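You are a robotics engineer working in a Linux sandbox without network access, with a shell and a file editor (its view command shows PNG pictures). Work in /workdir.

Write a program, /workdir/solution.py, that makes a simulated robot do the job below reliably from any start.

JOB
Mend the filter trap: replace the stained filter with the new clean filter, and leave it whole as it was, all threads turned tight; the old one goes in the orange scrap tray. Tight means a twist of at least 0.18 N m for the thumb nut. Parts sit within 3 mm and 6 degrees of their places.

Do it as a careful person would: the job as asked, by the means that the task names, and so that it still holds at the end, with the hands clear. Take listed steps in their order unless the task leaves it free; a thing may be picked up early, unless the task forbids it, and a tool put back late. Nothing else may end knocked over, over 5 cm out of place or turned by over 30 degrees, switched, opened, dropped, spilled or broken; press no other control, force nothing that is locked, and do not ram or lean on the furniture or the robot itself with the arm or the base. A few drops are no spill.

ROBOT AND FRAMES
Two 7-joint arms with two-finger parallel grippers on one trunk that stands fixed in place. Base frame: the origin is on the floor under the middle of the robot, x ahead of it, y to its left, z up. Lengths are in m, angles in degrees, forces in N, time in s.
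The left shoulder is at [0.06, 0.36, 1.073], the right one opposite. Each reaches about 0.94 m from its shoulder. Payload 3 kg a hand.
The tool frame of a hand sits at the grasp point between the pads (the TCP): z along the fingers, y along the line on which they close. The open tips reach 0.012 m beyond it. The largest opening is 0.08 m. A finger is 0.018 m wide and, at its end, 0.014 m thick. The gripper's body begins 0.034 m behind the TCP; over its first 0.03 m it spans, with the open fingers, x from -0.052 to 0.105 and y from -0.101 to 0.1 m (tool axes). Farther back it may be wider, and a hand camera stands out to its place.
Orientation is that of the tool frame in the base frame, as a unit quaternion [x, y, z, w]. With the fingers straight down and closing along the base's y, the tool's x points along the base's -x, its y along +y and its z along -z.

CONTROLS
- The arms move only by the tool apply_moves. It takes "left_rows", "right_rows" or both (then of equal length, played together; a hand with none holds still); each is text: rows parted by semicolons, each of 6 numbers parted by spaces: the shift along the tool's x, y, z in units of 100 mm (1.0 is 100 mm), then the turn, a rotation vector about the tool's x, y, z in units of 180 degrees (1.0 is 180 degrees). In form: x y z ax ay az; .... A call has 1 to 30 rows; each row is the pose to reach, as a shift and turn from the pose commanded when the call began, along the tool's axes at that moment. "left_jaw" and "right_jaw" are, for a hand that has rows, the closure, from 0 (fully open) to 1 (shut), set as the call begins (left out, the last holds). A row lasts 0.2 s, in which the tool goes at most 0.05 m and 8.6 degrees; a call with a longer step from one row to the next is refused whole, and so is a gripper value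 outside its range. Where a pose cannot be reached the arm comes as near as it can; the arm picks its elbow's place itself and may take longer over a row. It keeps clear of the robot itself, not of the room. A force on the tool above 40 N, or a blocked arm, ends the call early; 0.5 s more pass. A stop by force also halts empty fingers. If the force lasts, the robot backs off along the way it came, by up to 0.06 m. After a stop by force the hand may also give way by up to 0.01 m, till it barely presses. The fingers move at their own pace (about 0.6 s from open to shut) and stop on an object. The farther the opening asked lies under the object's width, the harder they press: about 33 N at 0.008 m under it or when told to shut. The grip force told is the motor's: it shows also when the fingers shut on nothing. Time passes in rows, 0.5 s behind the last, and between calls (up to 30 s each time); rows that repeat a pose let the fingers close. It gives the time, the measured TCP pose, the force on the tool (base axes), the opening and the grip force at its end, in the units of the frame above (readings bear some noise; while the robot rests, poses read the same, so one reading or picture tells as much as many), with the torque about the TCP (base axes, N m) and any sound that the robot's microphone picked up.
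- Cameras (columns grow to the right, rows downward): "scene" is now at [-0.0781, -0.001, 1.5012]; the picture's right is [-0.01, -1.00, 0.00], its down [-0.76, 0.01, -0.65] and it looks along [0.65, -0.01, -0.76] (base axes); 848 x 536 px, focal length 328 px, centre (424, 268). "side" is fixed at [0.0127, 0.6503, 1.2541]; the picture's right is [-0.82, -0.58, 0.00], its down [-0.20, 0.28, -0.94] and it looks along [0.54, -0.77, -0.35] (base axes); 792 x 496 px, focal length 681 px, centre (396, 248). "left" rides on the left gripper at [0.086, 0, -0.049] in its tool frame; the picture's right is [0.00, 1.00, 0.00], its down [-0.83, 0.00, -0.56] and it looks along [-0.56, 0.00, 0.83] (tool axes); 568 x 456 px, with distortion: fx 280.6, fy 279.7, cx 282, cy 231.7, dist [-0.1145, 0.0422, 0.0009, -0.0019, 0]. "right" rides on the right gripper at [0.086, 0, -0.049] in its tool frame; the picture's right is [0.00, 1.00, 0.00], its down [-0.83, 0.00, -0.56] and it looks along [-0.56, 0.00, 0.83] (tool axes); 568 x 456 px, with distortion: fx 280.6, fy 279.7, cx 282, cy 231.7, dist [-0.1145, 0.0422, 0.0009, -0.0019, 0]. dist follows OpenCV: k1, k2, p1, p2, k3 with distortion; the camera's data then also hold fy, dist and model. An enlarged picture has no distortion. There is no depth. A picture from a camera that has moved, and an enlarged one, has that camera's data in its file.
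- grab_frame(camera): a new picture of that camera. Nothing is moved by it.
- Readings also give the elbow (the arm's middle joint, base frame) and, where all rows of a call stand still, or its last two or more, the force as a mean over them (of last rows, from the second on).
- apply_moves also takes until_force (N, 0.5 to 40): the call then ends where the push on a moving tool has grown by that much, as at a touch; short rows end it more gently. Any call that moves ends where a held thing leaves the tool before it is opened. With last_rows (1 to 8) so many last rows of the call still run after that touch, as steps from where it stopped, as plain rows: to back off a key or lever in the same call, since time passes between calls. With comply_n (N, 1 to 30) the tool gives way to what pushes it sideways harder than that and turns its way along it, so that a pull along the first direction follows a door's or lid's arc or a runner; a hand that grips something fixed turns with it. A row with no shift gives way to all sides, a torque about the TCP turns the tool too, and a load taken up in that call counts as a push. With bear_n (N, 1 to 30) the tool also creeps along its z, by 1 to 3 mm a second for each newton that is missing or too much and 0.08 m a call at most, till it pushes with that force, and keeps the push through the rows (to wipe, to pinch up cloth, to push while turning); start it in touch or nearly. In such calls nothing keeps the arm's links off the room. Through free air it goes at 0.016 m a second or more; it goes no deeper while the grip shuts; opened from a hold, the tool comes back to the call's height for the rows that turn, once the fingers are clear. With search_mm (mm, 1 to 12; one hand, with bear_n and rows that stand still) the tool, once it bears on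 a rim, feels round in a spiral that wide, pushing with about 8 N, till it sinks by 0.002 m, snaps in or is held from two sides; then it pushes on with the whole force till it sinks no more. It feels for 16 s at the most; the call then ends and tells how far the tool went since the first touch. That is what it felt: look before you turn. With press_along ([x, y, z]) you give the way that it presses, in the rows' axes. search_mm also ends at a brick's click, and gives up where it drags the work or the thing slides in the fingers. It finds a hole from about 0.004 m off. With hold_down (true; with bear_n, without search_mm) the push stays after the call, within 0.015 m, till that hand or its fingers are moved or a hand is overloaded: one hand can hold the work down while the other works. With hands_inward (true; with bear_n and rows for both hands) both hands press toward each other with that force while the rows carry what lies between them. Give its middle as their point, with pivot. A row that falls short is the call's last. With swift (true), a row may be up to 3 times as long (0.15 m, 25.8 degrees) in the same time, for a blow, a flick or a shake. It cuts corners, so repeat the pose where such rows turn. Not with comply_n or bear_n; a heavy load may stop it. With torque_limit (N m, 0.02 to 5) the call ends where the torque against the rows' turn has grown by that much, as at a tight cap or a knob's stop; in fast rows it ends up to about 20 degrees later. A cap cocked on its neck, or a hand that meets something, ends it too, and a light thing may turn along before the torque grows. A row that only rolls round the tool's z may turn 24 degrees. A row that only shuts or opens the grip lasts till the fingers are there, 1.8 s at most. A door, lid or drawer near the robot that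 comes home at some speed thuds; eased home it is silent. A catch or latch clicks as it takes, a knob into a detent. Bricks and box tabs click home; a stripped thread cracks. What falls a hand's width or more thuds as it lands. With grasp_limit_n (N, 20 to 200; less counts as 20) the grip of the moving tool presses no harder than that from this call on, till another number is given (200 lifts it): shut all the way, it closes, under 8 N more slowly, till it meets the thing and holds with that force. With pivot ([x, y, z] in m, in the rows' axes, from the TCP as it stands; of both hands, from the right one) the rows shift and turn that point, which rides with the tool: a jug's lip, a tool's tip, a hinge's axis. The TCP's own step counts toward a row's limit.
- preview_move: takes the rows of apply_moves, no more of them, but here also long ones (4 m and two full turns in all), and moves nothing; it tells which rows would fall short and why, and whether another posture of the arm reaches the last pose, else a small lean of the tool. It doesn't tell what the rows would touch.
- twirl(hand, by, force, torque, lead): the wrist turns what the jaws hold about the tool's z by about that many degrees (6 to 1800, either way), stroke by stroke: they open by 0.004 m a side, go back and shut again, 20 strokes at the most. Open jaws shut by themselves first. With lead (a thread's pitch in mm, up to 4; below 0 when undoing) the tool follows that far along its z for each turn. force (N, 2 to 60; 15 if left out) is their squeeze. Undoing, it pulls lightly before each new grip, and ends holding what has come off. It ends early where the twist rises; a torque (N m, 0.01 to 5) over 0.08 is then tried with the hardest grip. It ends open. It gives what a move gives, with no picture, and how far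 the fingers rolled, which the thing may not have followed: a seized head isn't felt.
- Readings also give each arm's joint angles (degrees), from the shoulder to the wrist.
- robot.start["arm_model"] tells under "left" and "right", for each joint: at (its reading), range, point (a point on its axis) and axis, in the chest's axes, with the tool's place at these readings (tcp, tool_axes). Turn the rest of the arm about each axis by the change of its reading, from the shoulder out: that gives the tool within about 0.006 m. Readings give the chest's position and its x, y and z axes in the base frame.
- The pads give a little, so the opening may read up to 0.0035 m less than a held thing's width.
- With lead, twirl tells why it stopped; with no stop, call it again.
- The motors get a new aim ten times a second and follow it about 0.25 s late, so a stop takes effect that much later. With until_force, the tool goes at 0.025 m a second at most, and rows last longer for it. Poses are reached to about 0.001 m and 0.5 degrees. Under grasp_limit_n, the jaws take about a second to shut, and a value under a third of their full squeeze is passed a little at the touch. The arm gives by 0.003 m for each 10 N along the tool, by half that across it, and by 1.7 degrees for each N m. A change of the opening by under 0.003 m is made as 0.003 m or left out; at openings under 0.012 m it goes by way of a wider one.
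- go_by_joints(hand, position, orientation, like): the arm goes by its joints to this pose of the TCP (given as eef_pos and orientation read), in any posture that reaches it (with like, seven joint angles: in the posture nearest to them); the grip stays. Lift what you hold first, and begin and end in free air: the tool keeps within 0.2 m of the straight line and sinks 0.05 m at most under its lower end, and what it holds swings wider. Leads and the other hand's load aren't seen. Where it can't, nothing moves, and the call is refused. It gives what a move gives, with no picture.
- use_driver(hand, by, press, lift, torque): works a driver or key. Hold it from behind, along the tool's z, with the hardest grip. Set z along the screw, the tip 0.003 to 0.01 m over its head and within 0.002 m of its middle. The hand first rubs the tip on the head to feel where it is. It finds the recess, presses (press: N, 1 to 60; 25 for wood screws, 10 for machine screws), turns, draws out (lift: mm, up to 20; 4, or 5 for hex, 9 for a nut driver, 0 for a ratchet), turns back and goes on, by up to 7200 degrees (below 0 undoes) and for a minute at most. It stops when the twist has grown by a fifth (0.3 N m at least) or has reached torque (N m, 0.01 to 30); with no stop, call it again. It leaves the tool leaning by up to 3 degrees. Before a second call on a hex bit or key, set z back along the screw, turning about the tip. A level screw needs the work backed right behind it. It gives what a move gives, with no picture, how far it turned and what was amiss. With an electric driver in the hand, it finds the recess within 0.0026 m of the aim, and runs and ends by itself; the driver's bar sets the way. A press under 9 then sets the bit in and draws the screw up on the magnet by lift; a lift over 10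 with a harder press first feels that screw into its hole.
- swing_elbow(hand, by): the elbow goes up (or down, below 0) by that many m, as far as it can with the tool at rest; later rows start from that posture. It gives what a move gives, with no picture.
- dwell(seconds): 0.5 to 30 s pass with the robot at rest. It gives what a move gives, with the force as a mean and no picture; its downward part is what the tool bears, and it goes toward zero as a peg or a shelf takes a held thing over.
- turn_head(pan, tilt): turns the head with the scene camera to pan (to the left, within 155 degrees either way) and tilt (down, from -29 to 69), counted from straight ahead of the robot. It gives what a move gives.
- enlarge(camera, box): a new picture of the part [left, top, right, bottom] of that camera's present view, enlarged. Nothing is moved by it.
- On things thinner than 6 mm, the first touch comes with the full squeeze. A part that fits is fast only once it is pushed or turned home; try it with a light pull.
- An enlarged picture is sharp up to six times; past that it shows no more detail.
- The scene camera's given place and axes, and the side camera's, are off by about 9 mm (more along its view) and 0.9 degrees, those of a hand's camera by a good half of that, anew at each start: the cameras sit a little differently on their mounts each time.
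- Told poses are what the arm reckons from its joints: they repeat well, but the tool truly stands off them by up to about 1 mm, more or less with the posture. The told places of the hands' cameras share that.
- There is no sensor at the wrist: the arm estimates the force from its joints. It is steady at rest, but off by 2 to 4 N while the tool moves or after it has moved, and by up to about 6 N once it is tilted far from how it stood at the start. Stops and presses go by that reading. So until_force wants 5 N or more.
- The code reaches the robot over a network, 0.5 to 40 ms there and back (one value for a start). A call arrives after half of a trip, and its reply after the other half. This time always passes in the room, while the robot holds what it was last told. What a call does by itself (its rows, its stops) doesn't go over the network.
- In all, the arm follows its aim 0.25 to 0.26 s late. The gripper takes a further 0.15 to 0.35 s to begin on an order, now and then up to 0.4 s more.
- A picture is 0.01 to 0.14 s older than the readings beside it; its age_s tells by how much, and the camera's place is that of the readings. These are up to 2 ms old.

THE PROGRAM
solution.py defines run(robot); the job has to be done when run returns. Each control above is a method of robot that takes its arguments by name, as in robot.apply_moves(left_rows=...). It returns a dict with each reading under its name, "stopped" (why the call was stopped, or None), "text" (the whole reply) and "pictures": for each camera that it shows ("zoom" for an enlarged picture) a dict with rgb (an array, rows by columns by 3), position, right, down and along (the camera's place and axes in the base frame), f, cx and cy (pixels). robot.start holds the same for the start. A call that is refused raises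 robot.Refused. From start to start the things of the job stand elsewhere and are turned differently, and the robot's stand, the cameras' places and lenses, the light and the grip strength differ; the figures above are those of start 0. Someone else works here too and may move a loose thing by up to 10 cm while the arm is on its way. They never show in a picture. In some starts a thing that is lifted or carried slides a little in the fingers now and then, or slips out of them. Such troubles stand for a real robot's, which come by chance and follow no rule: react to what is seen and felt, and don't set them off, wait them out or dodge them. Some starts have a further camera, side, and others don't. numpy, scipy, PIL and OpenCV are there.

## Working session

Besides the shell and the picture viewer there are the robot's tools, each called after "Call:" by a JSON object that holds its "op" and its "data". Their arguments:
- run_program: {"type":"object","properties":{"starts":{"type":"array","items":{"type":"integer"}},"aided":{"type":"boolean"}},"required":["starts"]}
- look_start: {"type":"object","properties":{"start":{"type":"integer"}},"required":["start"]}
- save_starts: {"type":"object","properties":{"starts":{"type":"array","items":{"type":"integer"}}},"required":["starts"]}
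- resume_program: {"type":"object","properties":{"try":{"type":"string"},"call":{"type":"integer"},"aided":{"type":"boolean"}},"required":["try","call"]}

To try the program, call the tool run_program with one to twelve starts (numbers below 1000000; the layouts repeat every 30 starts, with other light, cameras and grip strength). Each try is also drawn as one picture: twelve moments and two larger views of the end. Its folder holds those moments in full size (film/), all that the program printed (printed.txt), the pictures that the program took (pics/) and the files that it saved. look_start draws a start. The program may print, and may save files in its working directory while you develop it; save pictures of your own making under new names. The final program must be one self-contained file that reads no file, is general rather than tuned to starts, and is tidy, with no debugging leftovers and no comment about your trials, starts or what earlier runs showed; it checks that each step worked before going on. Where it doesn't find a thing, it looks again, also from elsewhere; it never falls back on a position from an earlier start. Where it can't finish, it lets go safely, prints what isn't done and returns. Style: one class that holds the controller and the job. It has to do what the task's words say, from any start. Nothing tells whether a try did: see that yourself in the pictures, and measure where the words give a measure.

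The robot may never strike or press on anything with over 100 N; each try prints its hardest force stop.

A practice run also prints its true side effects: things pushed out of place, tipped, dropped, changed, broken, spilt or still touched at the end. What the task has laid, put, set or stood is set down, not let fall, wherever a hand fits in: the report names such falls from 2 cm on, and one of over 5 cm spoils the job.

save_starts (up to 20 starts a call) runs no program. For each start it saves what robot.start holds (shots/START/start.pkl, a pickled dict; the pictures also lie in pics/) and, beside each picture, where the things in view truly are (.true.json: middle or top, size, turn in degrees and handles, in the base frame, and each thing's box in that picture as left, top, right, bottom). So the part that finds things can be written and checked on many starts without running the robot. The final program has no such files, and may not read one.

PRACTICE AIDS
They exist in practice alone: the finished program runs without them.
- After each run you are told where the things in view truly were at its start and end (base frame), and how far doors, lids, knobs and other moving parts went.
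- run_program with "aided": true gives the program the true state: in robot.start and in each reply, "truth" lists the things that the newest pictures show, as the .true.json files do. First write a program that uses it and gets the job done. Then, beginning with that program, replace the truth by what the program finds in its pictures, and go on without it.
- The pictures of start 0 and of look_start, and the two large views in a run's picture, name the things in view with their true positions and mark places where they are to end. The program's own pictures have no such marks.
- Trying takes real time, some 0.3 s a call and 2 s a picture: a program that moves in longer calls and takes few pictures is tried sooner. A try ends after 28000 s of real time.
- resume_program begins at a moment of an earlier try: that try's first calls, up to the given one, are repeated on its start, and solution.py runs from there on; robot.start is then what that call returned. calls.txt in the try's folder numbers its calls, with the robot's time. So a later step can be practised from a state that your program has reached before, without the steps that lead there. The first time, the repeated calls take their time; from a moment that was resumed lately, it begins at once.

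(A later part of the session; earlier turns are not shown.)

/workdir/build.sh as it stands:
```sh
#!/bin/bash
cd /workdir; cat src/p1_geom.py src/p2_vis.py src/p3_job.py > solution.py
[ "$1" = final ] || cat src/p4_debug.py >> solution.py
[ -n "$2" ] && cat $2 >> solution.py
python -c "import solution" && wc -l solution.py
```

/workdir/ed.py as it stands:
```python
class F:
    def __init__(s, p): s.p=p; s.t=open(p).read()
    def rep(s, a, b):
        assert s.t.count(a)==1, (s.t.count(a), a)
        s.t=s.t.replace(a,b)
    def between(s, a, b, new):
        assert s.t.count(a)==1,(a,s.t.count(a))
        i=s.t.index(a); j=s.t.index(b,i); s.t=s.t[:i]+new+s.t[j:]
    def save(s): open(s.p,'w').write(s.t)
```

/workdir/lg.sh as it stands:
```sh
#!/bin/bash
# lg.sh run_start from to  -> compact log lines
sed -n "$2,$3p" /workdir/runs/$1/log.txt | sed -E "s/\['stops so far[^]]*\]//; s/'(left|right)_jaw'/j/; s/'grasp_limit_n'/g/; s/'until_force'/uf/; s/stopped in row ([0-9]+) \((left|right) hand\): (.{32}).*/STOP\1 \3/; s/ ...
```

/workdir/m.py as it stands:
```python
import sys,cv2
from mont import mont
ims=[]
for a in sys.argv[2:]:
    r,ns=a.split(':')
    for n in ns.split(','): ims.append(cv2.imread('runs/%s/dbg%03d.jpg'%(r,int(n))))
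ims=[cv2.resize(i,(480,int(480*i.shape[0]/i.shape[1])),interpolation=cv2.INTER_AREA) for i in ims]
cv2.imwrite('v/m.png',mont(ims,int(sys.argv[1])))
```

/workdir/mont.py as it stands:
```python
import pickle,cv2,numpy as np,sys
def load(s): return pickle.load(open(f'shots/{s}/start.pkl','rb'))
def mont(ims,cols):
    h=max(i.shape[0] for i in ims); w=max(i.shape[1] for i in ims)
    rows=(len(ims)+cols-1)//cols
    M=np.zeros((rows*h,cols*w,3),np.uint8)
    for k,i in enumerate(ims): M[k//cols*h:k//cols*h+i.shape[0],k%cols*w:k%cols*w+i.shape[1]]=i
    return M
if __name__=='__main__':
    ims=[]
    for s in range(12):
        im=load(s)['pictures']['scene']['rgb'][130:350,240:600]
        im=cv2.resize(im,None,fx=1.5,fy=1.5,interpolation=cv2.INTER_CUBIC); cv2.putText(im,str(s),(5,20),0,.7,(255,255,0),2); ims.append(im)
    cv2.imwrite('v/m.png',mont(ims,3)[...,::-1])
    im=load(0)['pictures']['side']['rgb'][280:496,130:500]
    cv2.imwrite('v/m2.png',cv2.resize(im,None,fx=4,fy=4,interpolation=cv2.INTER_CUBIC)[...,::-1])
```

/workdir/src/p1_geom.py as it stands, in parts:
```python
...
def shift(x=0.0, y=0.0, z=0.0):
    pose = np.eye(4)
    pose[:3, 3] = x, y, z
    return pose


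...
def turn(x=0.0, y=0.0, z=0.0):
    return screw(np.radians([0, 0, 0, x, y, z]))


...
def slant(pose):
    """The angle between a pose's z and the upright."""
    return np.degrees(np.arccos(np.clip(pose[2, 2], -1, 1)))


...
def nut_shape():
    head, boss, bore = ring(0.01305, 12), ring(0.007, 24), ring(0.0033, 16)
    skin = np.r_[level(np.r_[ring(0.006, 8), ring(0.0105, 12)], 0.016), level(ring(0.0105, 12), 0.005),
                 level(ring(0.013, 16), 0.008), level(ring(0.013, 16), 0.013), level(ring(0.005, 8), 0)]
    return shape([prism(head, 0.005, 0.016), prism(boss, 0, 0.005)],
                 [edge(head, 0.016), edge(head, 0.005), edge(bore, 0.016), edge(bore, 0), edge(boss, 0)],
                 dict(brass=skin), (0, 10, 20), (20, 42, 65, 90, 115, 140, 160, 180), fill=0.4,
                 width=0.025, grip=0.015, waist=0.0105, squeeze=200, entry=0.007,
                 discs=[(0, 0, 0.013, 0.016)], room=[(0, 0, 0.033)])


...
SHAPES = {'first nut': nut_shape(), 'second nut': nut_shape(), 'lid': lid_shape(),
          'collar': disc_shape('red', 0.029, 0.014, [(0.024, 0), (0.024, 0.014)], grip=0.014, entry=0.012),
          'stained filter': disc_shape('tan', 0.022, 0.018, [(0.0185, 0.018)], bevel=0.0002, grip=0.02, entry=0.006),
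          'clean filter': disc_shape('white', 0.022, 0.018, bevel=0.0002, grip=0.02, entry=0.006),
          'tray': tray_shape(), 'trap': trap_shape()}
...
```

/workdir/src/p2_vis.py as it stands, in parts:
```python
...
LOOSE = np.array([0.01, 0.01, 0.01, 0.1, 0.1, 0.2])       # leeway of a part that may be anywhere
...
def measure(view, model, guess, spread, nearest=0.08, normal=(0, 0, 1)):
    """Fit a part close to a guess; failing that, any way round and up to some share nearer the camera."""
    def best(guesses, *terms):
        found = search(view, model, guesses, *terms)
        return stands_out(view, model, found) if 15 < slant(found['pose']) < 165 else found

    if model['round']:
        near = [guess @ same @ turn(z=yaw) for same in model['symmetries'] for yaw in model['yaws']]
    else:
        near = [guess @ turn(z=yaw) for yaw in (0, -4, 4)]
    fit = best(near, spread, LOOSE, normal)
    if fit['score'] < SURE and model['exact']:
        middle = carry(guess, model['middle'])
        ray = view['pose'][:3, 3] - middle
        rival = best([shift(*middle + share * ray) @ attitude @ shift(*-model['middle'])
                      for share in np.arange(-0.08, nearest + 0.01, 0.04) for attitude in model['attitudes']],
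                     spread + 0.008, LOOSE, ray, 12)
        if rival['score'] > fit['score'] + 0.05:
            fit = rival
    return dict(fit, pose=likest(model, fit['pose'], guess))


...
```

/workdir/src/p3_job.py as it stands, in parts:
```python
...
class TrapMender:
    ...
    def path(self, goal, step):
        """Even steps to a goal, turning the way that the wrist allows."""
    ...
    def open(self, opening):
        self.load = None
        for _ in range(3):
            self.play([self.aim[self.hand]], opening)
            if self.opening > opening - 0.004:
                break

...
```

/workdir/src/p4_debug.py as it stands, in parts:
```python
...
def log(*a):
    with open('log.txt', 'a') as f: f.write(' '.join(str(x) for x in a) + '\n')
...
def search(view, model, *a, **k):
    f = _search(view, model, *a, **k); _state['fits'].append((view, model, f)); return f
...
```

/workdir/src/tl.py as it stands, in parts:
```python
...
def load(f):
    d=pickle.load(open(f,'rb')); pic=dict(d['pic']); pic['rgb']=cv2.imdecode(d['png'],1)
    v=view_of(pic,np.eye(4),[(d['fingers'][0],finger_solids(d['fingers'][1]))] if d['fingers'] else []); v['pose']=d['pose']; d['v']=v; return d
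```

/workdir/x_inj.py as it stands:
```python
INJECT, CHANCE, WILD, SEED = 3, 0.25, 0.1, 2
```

```bash
cd /workdir && grep -E "SEE|CANDID|GRIP" runs/028_start126/log.txt | head -9 | cut -c1-330; python m.py 4 028_start126:2,3,4,5
```

```text
  CANDIDATES first nut ['at [507.3 124.2 764.7] slant 2.9 yaw 15.1 ERR [ 0.3  0.2 -3.3] tilt 180 yaw -105.0', 'at [494.3 129.6 790.5] slant 173.4 yaw 47.2 ERR [-12.7   5.6  22.5] tilt 180 yaw -105.0', 'at [664.3 215.5 775.9] slant 141.6 yaw -170.6 ERR [ 94.3  65.5 -50.1] tilt 0 yaw -90.0'] 0.9s
  SEE hunt first nut at [508.3 124.1 763.4] slant 0.6 yaw 15.0 ERR [ 1.3  0.1 -4.6] tilt 180 yaw -105.0 score 0.86 1.0s
  SEE inspect first nut at [507.8 124.1 762.7] slant 0.4 yaw -90.0 ERR [ 0.8  0.1 -5.3] tilt 180 yaw -105.0 score 0.81 0.5s
  SEE check_grip first nut at [507.6 124.1 782.6] slant 179.8 yaw -36.9 ERR [ 0.6  0.1 -0.4] tilt 180 yaw -105.0 score 0.98 1.7s
  GRIP first nut True [ 6.3  0.4 14. ] lean 157.0 side 0.1
  SEE check_grip first nut at [421.9 179.8 819. ] slant 105.6 yaw -90.1 ERR [0.9 0.8 0. ] tilt 106 yaw -103.0 score 0.91 0.7s
  GRIP first nut True [ 5.5  0.9 12.9] lean 155.8 side 0.3
  SEE inspect first nut at [425.  178.9 772. ] slant 89.9 yaw -89.8 ERR [ 2.   0.9 -0. ] tilt 90 yaw -97.0 score 0.88 2.0s
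  SEE inspect first nut at [424.2 178.8 771.7] slant 90.4 yaw -89.7 ERR [ 1.2  0.8 -0.3] tilt 90 yaw -97.0 score 0.72 2.1s
```

View /workdir/v/m.png

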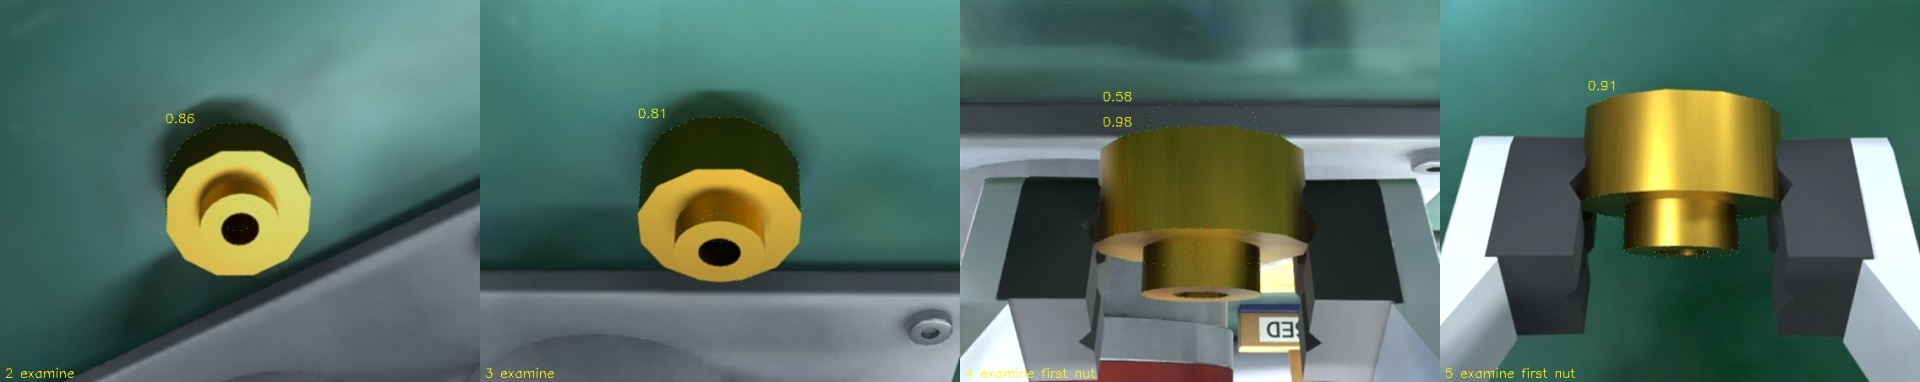

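```bash
cd /workdir && cat src/tl.py | head -40; cat > /tmp/e6.py <<'EOF'
import sys; sys.path.insert(0, '/workdir')
from ed import F
f = F('src/p1_geom.py')
f.rep("""(20, 42, 65, 90, 115, 140, 160, 180), fill=0.4,
                 width=0.025,""", """(20, 42, 65, 90, 115, 140, 160, 180), fill=0.4,
                 flipped=shift(z=0.021) @ turn(x=180), width=0.025,""")
f.save()
f = F('src/p2_vis.py')
f.rep("""    fit = best(near, spread, LOOSE, normal)
""", """    fit = best(near, spread, LOOSE, normal)
    if 'flipped' in model:
        fit = max(fit, best([fit['pose'] @ model['flipped']], 0.002, LOOSE, normal), key=lambda f: f['score'])
""")
f.save()
EOF
python /tmp/e6.py && ./build.sh final
```

```text
exec(open('p1_geom.py').read()+open('p2_vis.py').read())
import pickle,sys,time,json,glob
sys.path.insert(0,'..'); from mont import mont
np.set_printoptions(precision=2,suppress=True,linewidth=160)
def draw(view,fits):
    im=np.clip(view['rgb'],0,255).astype(np.uint8)[...,::-1].copy()
    for m,f in fits:
        _,w,_=outline(view,m,f['pose'])
        for u in w: im[int(round(u[1])),int(round(u[0]))]=(0,255,0) if f['score']>.45 else (0,0,255)
        if len(w): cv2.putText(im,'%.2f'%f['score'],tuple(int(x) for x in w.max(0)),0,.4,(0,255,255),1)
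    return im
def load(f):
    d=pickle.load(open(f,'rb')); pic=dict(d['pic']); pic['rgb']=cv2.imdecode(d['png'],1)
    v=view_of(pic,np.eye(4),[(d['fingers'][0],finger_solids(d['fingers'][1]))] if d['fingers'] else []); v['pose']=d['pose']; d['v']=v; return d
1487 solution.py
```

```bash
cd /workdir && sed -n '/^def nut_shape/,/^def lid/p' src/p1_geom.py && cat > src/t12.py <<'EOF'
exec(open('tl.py').read())
import re
from multiprocessing import Pool
cv2.setNumThreads(1)
def one(a):
    f, pos, kind = a; d = load(f); v = d['v']; m = SHAPES['first nut']
    T = [t for t in d['truth'] or [] if t['name'] == 'thumb nut' and 'centre' in t]
    if not T: return None
    t = min(T, key=lambda t: norm(pos - t['centre']))
    if norm(pos - t['centre']) > 0.008 or (3 < t['tilt'] < 177): return None
    g = shift(*t['centre']) @ turn(x=t['tilt']) @ shift(z=-0.008)
    a = search(v, m, [g @ turn(z=y) for y in m['yaws']], 0.004, LOOSE)
    b = search(v, m, [a['pose'] @ m['flipped']], 0.002, LOOSE)
    return f, kind, t['tilt'], a['score'], b['score']
jobs = []
for r in sorted(glob.glob('../runs/02[48]_*') + glob.glob('../runs/01[78]_*')):
    k = None
    for l in open(r + '/log.txt'):
        if l.startswith('  look'): k = int(l.split()[1])
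        m = re.match(r'\s+SEE (\S+) \w+ nut at \[([^]]*)\].*score (\S+)', l)
        if m and float(m.group(3)) > .5: jobs.append(('%s/view%03d.pkl' % (r, k), np.array(m.group(2).split(), float) / 1000, m.group(1)))
print(len(jobs))
R = [r for r in Pool(2).map(one, jobs[::2] + [j for j in jobs if '028' in j[0]][:3]) if r]
for kind in ('inspect', 'check_grip', 'hunt'):
    for up in (True, False):
        x = np.array([(r[3], r[4]) for r in R if r[1] == kind and (r[2] < 90) == up])
        if len(x): print(kind, 'upright' if up else 'upside down', len(x), 'right min %.2f  flipped max %.2f  least margin %.2f' % (x[:, 0].min(), x[:, 1].max(), (x[:, 0] - x[:, 1]).min()))
print(sorted(R, key=lambda r: r[3] - r[4])[:6])
EOF
cd src && time python t12.py
```

```text
def nut_shape():
    head, boss, bore = ring(0.01305, 12), ring(0.007, 24), ring(0.0033, 16)
    skin = np.r_[level(np.r_[ring(0.006, 8), ring(0.0105, 12)], 0.016), level(ring(0.0105, 12), 0.005),
                 level(ring(0.013, 16), 0.008), level(ring(0.013, 16), 0.013), level(ring(0.005, 8), 0)]
    return shape([prism(head, 0.005, 0.016), prism(boss, 0, 0.005)],
                 [edge(head, 0.016), edge(head, 0.005), edge(bore, 0.016), edge(bore, 0), edge(boss, 0)],
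                 dict(brass=skin), (0, 10, 20), (20, 42, 65, 90, 115, 140, 160, 180), fill=0.4,
                 flipped=shift(z=0.021) @ turn(x=180), width=0.025, grip=0.015, waist=0.0105, squeeze=200, entry=0.007,
                 discs=[(0, 0, 0.013, 0.016)], room=[(0, 0, 0.033)])


def lid_shape(z=0.0, holes=True):
774
inspect upright 150 right min 0.94  flipped max 0.73  least margin 0.25
inspect upside down 11 right min 0.89  flipped max 0.89  least margin 0.04
check_grip upright 150 right min 0.90  flipped max 0.65  least margin 0.29
check_grip upside down 9 right min 0.96  flipped max 0.70  least margin 0.29
hunt upright 22 right min 0.92  flipped max 0.71  least margin 0.26
hunt upside down 5 right min 0.70  flipped max 0.85  least margin -0.09
[('../runs/018_start77/view063.pkl', 'hunt', 180, np.float64(0.6987179487179487), np.float64(0.7886178861788619)), ('../runs/024_start85/view037.pkl', 'hunt', 180, np.float64(0.881578947368421), np.float64(0.8491228070175437)), ('../runs/024_start85/view085.pkl', 'hunt', 180, np.float64(0.880654761904762), np.float64(0.8469202898550725)), ('../runs/024_start89/view034.pkl', 'inspect', 180, np.float64(0.8984848484848484), np.float64(0.8623188405797101)), ('../runs/024_start89/view026.pkl', 'inspect', 180, np.float64(0.8919753086419754), np.float64(0.8496376811594202)), ('../runs/024_start88/view021.pkl', 'hunt', 180, np.float64(0.895), np.float64(0.8483333333333334))]
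real	0m10.629s
user	0m19.250s
sys	0m1.372s
```

```bash
cd /workdir && cat > /tmp/e7.py <<'EOF'
import sys; sys.path.insert(0, '/workdir')
from ed import F
f = F('src/p2_vis.py')
f.rep("""    if 'flipped' in model:
        fit = max(fit, best([fit['pose'] @ model['flipped']], 0.002, LOOSE, normal), key=lambda f: f['score'])
""", """    if 'flipped' in model:      # a nut has the same outline either way up, but more edges on its underside
        fit = max(fit, best([fit['pose'] @ model['flipped']], 0.002, LOOSE, normal),
                  key=lambda f: f['score'] + 0.15 * max(0, f['pose'][:3, 2] @ view['pose'][:3, 2]))
""")
f.save()
f = F('src/p1_geom.py')
f.rep("""                 flipped=shift(z=0.021) @ turn(x=180), width=0.025, grip=0.015, waist=0.0105, squeeze=200, entry=0.007,
                 discs=[(0, 0, 0.013, 0.016)], room=[(0, 0, 0.033)])""", """                 width=0.025, grip=0.015, waist=0.0105, squeeze=200, entry=0.007,
                 flipped=shift(z=0.021) @ turn(x=180), discs=[(0, 0, 0.013, 0.016)], room=[(0, 0, 0.033)])""")
f.save()
EOF
python /tmp/e7.py && cat > src/t13.py <<'EOF'
exec(open('tl.py').read())
import re
from multiprocessing import Pool
cv2.setNumThreads(1)
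def one(a):
    f, pos, kind, sl = a; d = load(f); v = d['v']; m = SHAPES['first nut']
    T = [t for t in d['truth'] or [] if t['name'] == 'thumb nut' and 'centre' in t]
    if not T: return None
    t = min(T, key=lambda t: norm(pos - t['centre']))
    if norm(pos - t['centre']) > 0.012 or t['tilt'] < 3: return None
    g = shift(*t['centre']) @ shift(z=-0.008)
    a = measure(v, m, g, 0.008, nearest=0.08)
    return f[8:], kind, t['tilt'], round(slant(a['pose'])), round(float(a['score']), 2)
jobs = []
for r in sorted(glob.glob('../runs/02[48]_*') + glob.glob('../runs/01[789]_*')):
    k = None
    for l in open(r + '/log.txt'):
        if l.startswith('  look'): k = int(l.split()[1])
        m = re.match(r'\s+SEE (\S+) \w+ nut at \[([^]]*)\] slant (\S+).*tilt (\S+).*score (\S+)', l)
        if m and float(m.group(5)) > .5 and float(m.group(4)) > 3: jobs.append(('%s/view%03d.pkl' % (r, k), np.array(m.group(2).split(), float) / 1000, m.group(1), float(m.group(3))))
R = [r for r in Pool(2).map(one, jobs) if r]
print(len(R), 'wrong:', [r for r in R if abs(r[2] - r[3]) > 8])
EOF
cd src && time python t13.py
```

```text
136 wrong: [('018_start75/view024.pkl', 'check_grip', 126, 21, 0.26), ('018_start75/view026.pkl', 'check_grip', 126, 117, 0.37), ('018_start77/view063.pkl', 'hunt', 180, 1, 0.86), ('018_start77/view080.pkl', 'check_grip', 22, 6, 0.8), ('018_start77/view082.pkl', 'check_grip', 22, 6, 0.76), ('018_start77/view084.pkl', 'check_grip', 22, 6, 0.75), ('018_start77/view086.pkl', 'check_grip', 22, 6, 0.76), ('018_start77/view088.pkl', 'check_grip', 22, 6, 0.73), ('018_start79/view070.pkl', 'check_grip', 85, 95, 0.78), ('018_start79/view076.pkl', 'check_grip', 74, 107, 0.77), ('018_start79/view082.pkl', 'check_grip', 74, 90, 0.48), ('018_start79/view088.pkl', 'check_grip',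 74, 107, 0.78), ('018_start79/view094.pkl', 'check_grip', 74, 107, 0.77), ('019_start79/view010.pkl', 'check_grip', 34, 19, 0.27), ('024_start89/view081.pkl', 'inspect', 157, 180, 0.97), ('024_start89/view082.pkl', 'inspect', 157, 180, 0.92), ('028_start126/view005.pkl', 'check_grip', 106, 93, 0.29)]
real	0m59.722s
user	1m47.227s
sys	0m0.239s
```

```bash
cd /workdir && cat > /tmp/e8.py <<'EOF'
import sys; sys.path.insert(0, '/workdir')
from ed import F
f = F('src/p2_vis.py')
blk = """    if 'flipped' in model:      # a nut has the same outline either way up, but more edges on its underside
        fit = max(fit, best([fit['pose'] @ model['flipped']], 0.002, LOOSE, normal),
                  key=lambda f: f['score'] + 0.15 * max(0, f['pose'][:3, 2] @ view['pose'][:3, 2]))
"""
f.rep(blk, "")
f.rep("""            fit = rival
""", """            fit = rival
""" + blk)
f.save()
EOF
python /tmp/e8.py; n=$(grep -n "look 77 " runs/018_start77/log.txt | cut -d: -f1); ./lg.sh 018_start77 $n $((n+28)) 150;  n=$(grep -n "look 81 " runs/024_start89/log.txt | cut -d: -f1); ./lg.sh 024_start89 $n $((n+6)) 150; python m.py 4 018_start77:78,80,82 024_start89:81
```

```text
 look 77 examine 
 SEE inspect first nut at [536.5 3.3 772.7] slant 89.5 yaw -24.9 ERR [-0.5 0.3 0.7] tilt 90 yaw 87.0 score 0.80 2.1s
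 #349 t560.2 glide l 4 {} [568. 0.6 879.1] yaw-7 F [-0.8, 0.9, 2.0] Tz -0.36 op 0.037 0.0 
 #350 t563.0 glide l 11 {j: 0.54} [518. 4.3 879.8] yaw-3 F [0.3, -1.5, -1.7] Tz -0.12 op 0.037 0.0 
 #351 t564.1 glide l 3 {j: 0.54} [518.3 4.3 860.7] yaw-3 F [-0.4, -2.2, -0.8] Tz 0.09 op 0.037 0.0 
 look 78 examine 
 SEE inspect first nut at [535.9 3.4 771.4] slant 90.1 yaw -24.9 ERR [-1.1 0.4 -0.6] tilt 90 yaw 87.0 score 0.62 2.2s
 TAKE first nut yaw -3 lean -18 held 72 effort 0.14
 #353 t566.8 glide l 2 {j: 0.54} [517.3 4.1 860.8] yaw-3 F [-1.4, -1.7, -1.1] Tz 0.0 op 0.037 0.1 
 #354 t573.1 feel l 29 {uf: 9} [532.9 3.5 777. ] yaw-3 F [1.1, -1.3, -0.5] Tz 0.02 op 0.037 0.0 
 #355 t574.4 shut l 1 {g: 200, j: 1.0} [532.9 3.5 777. ] yaw-3 F [0.8, -0.8, -0.1] Tz -0.01 op 0.0235 38.2 
 #356 t576.2 feel l 6 {uf: 15} [532.8 4.1 792. ] yaw-3 F [0.7, -0.9, -2.0] Tz -0.26 op 0.0235 37.7 
 look 79 examine first nut
 SEE check_grip first nut at [535.5 4.7 787. ] slant 91.8 yaw -23.6 ERR [-1.5 0.7 0. ] tilt 90 yaw 87.0 score 0.72 0.6s
 GRIP first nut True [5.7 0.6 3.6] lean 73.8 side -1.2
 #358 t580.7 glide l 19 {} [543. 158.4 819.5] yaw-9 F [-1.1, -0.1, -0.1] Tz -0.29 op 0.0235 37.5 
 #359 t581.6 glide l 2 {} [542.8 158.4 819.1] yaw-9 F [-1.2, 0.3, 0.0] Tz -0.27 op 0.0235 38.2 
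 look 80 examine first nut
 SEE check_grip first nut at [539.6 159.3 814.2] slant 23.9 yaw -30.2 ERR [-0.4 0.3 0.2] tilt 22 yaw 147.0 score 0.88 0.6s
 GRIP first nut True [5.1 0.3 3.8] lean 73.7 side -1.1
 #361 t582.6 glide l 2 {} [542.9 158.8 809.6] yaw-9 F [0.2, 0.1, 1.3] Tz -0.16 op 0.0235 37.8 
 look 81 looks_bare first nut
 #363 t584.5 feel l 15 {uf: 6} [542.9 158.8 797.3] yaw-9 F [-1.7, 1.8, 5.2] Tz -0.07 op 0.0235 38.3 STOP6 the force on the tool changed by
 #364 t585.5 feel l 10 {uf: 6} [543. 158.9 796.7] yaw-9 F [-2.7, 1.3, 1.5] Tz -0.15 op 0.0235 38.0 STOP2 the force on the tool changed by
 #365 t586.2 feel l 6 {uf: 15} [542.8 159. 797.7] yaw-9 F [-2.4, 0.1, 3.4] Tz -0.27 op 0.0235 37.9 STOP1 the force on the tool changed by
 #366 t587.7 feel l 5 {uf: 15} [543.6 159.3 810.7] yaw-9 F [0.0, 1.0, 0.5] Tz -0.33 op 0.0235 38.2 
 #367 t591.5 glide l 16 {} [543.2 -10.4 818.6] yaw-9 F [-1.1, 1.3, 0.0] Tz -0.14 op 0.0235 38.5 
 #368 t592.4 glide l 2 {} [543.2 -10.4 818.5] yaw-9 F [-0.9, 1.3, 0.2] Tz -0.15 op 0.0235 37.7 
 look 82 examine first nut
 look 81 examine 
 SEE inspect first nut at [543.6 -57.6 769.1] slant 179.6 yaw -100.6 ERR [ 3.6 1.4 -2.9] tilt 157 yaw -37.0 score 0.98 2.3s
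 #371 t611.7 glide r 4 {} [519.3 -72.8 881.1] yaw32 F [0.3, -0.6, 0.1] Tz -0.21 op 0.037 0.1 Q [26, 14, 4, 143, -10, 0, 7] 
 #372 t612.6 glide r 2 {j: 0.54} [530.3 -65. 881.1] yaw26 F [0.4, -0.9, 1.0] Tz -0.05 op 0.037 0.1 Q [31, 15, 0, 138, -10, 9, 14] 
 #373 t613.8 glide r 3 {j: 0.54} [529.9 -64.9 862.4] yaw26 F [0.5, 0.2, 1.2] Tz -0.09 op 0.037 0.1 Q [32, 18, -1, 138, -11, 7, 15] 
 look 82 examine 
 SEE inspect first nut at [543.4 -57.5 769.1] slant 179.6 yaw -103.9 ERR [ 3.4 1.5 -2.9] tilt 157 yaw -37.0 score 0.93 0.6s
```

View /workdir/v/m.png

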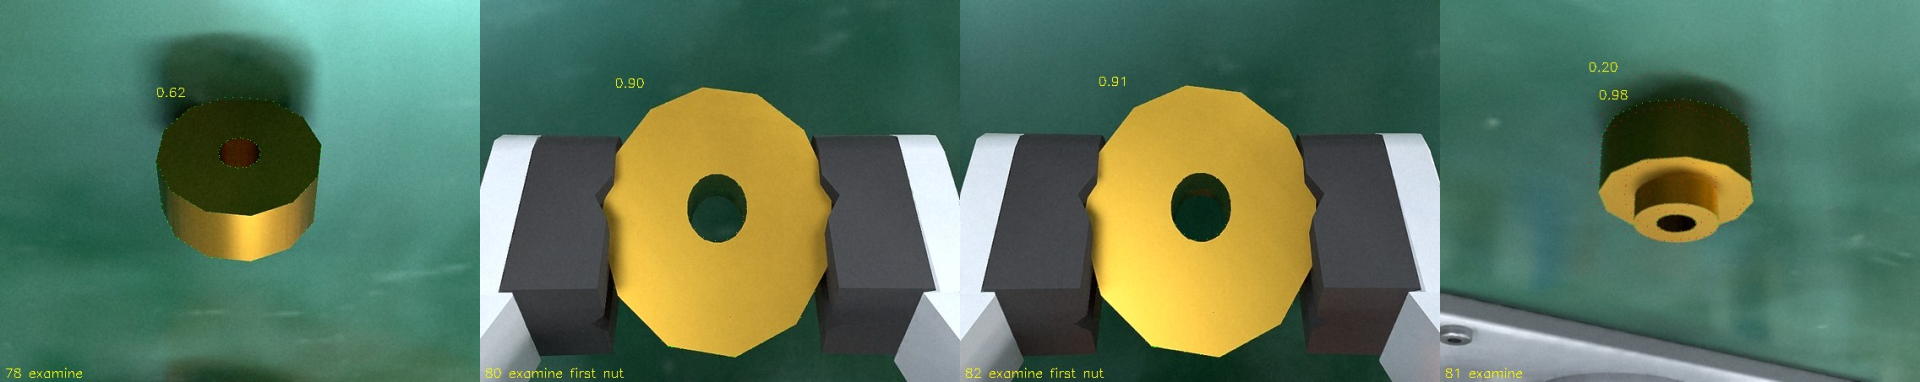

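```bash
cd /workdir/src && time python t13.py; cd .. && echo "INJECT, CHANCE, WILD, SEED = 3, 0.25, 0.1, 3" > x_inj.py && ./build.sh dev x_inj.py && sed -n '/^def measure/,/^def silh/p' src/p2_vis.py
```

```text
136 wrong: [('018_start75/view024.pkl', 'check_grip', 126, 159, 0.18), ('018_start75/view026.pkl', 'check_grip', 126, 117, 0.37), ('018_start77/view063.pkl', 'hunt', 180, 1, 0.86), ('018_start77/view075.pkl', 'check_grip', 112, 68, 0.48), ('018_start77/view080.pkl', 'check_grip', 22, 6, 0.8), ('018_start77/view082.pkl', 'check_grip', 22, 6, 0.76), ('018_start77/view084.pkl', 'check_grip', 22, 6, 0.75), ('018_start77/view086.pkl', 'check_grip', 22, 6, 0.76), ('018_start77/view088.pkl', 'check_grip', 22, 6, 0.73), ('018_start79/view082.pkl', 'check_grip', 74, 90, 0.48), ('019_start79/view010.pkl', 'check_grip', 34, 19, 0.27), ('024_start89/view081.pkl', 'inspect', 157, 180, 0.98), ('024_start89/view082.pkl', 'inspect', 157, 180, 0.92), ('028_start126/view005.pkl', 'check_grip', 106, 93, 0.29)]
1587 solution.py
def measure(view, model, guess, spread, nearest=0.08, normal=(0, 0, 1)):
    """Fit a part close to a guess; failing that, any way round and up to some share nearer the camera."""
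    def best(guesses, *terms):
        found = search(view, model, guesses, *terms)
        return stands_out(view, model, found) if 15 < slant(found['pose']) < 165 else found

    if model['round']:
        near = [guess @ same @ turn(z=yaw) for same in model['symmetries'] for yaw in model['yaws']]
    else:
        near = [guess @ turn(z=yaw) for yaw in (0, -4, 4)]
    fit = best(near, spread, LOOSE, normal)
    if fit['score'] < SURE and model['exact']:
        middle = carry(guess, model['middle'])
        ray = view['pose'][:3, 3] - middle
        rival = best([shift(*middle + share * ray) @ attitude @ shift(*-model['middle'])
                      for share in np.arange(-0.08, nearest + 0.01, 0.04) for attitude in model['attitudes']],
                     spread + 0.008, LOOSE, ray, 12)
        if rival['score'] > fit['score'] + 0.05:
            fit = rival
    if 'flipped' in model:      # a nut has the same outline either way up, but more edges on its underside
        fit = max(fit, best([fit['pose'] @ model['flipped']], 0.002, LOOSE, normal),
                  key=lambda f: f['score'] + 0.15 * max(0, f['pose'][:3, 2] @ view['pose'][:3, 2]))
    return dict(fit, pose=likest(model, fit['pose'], guess))


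def silhouette(view, model, pose):
real	1m4.745s
user	2m5.434s
sys	0m0.336s
```

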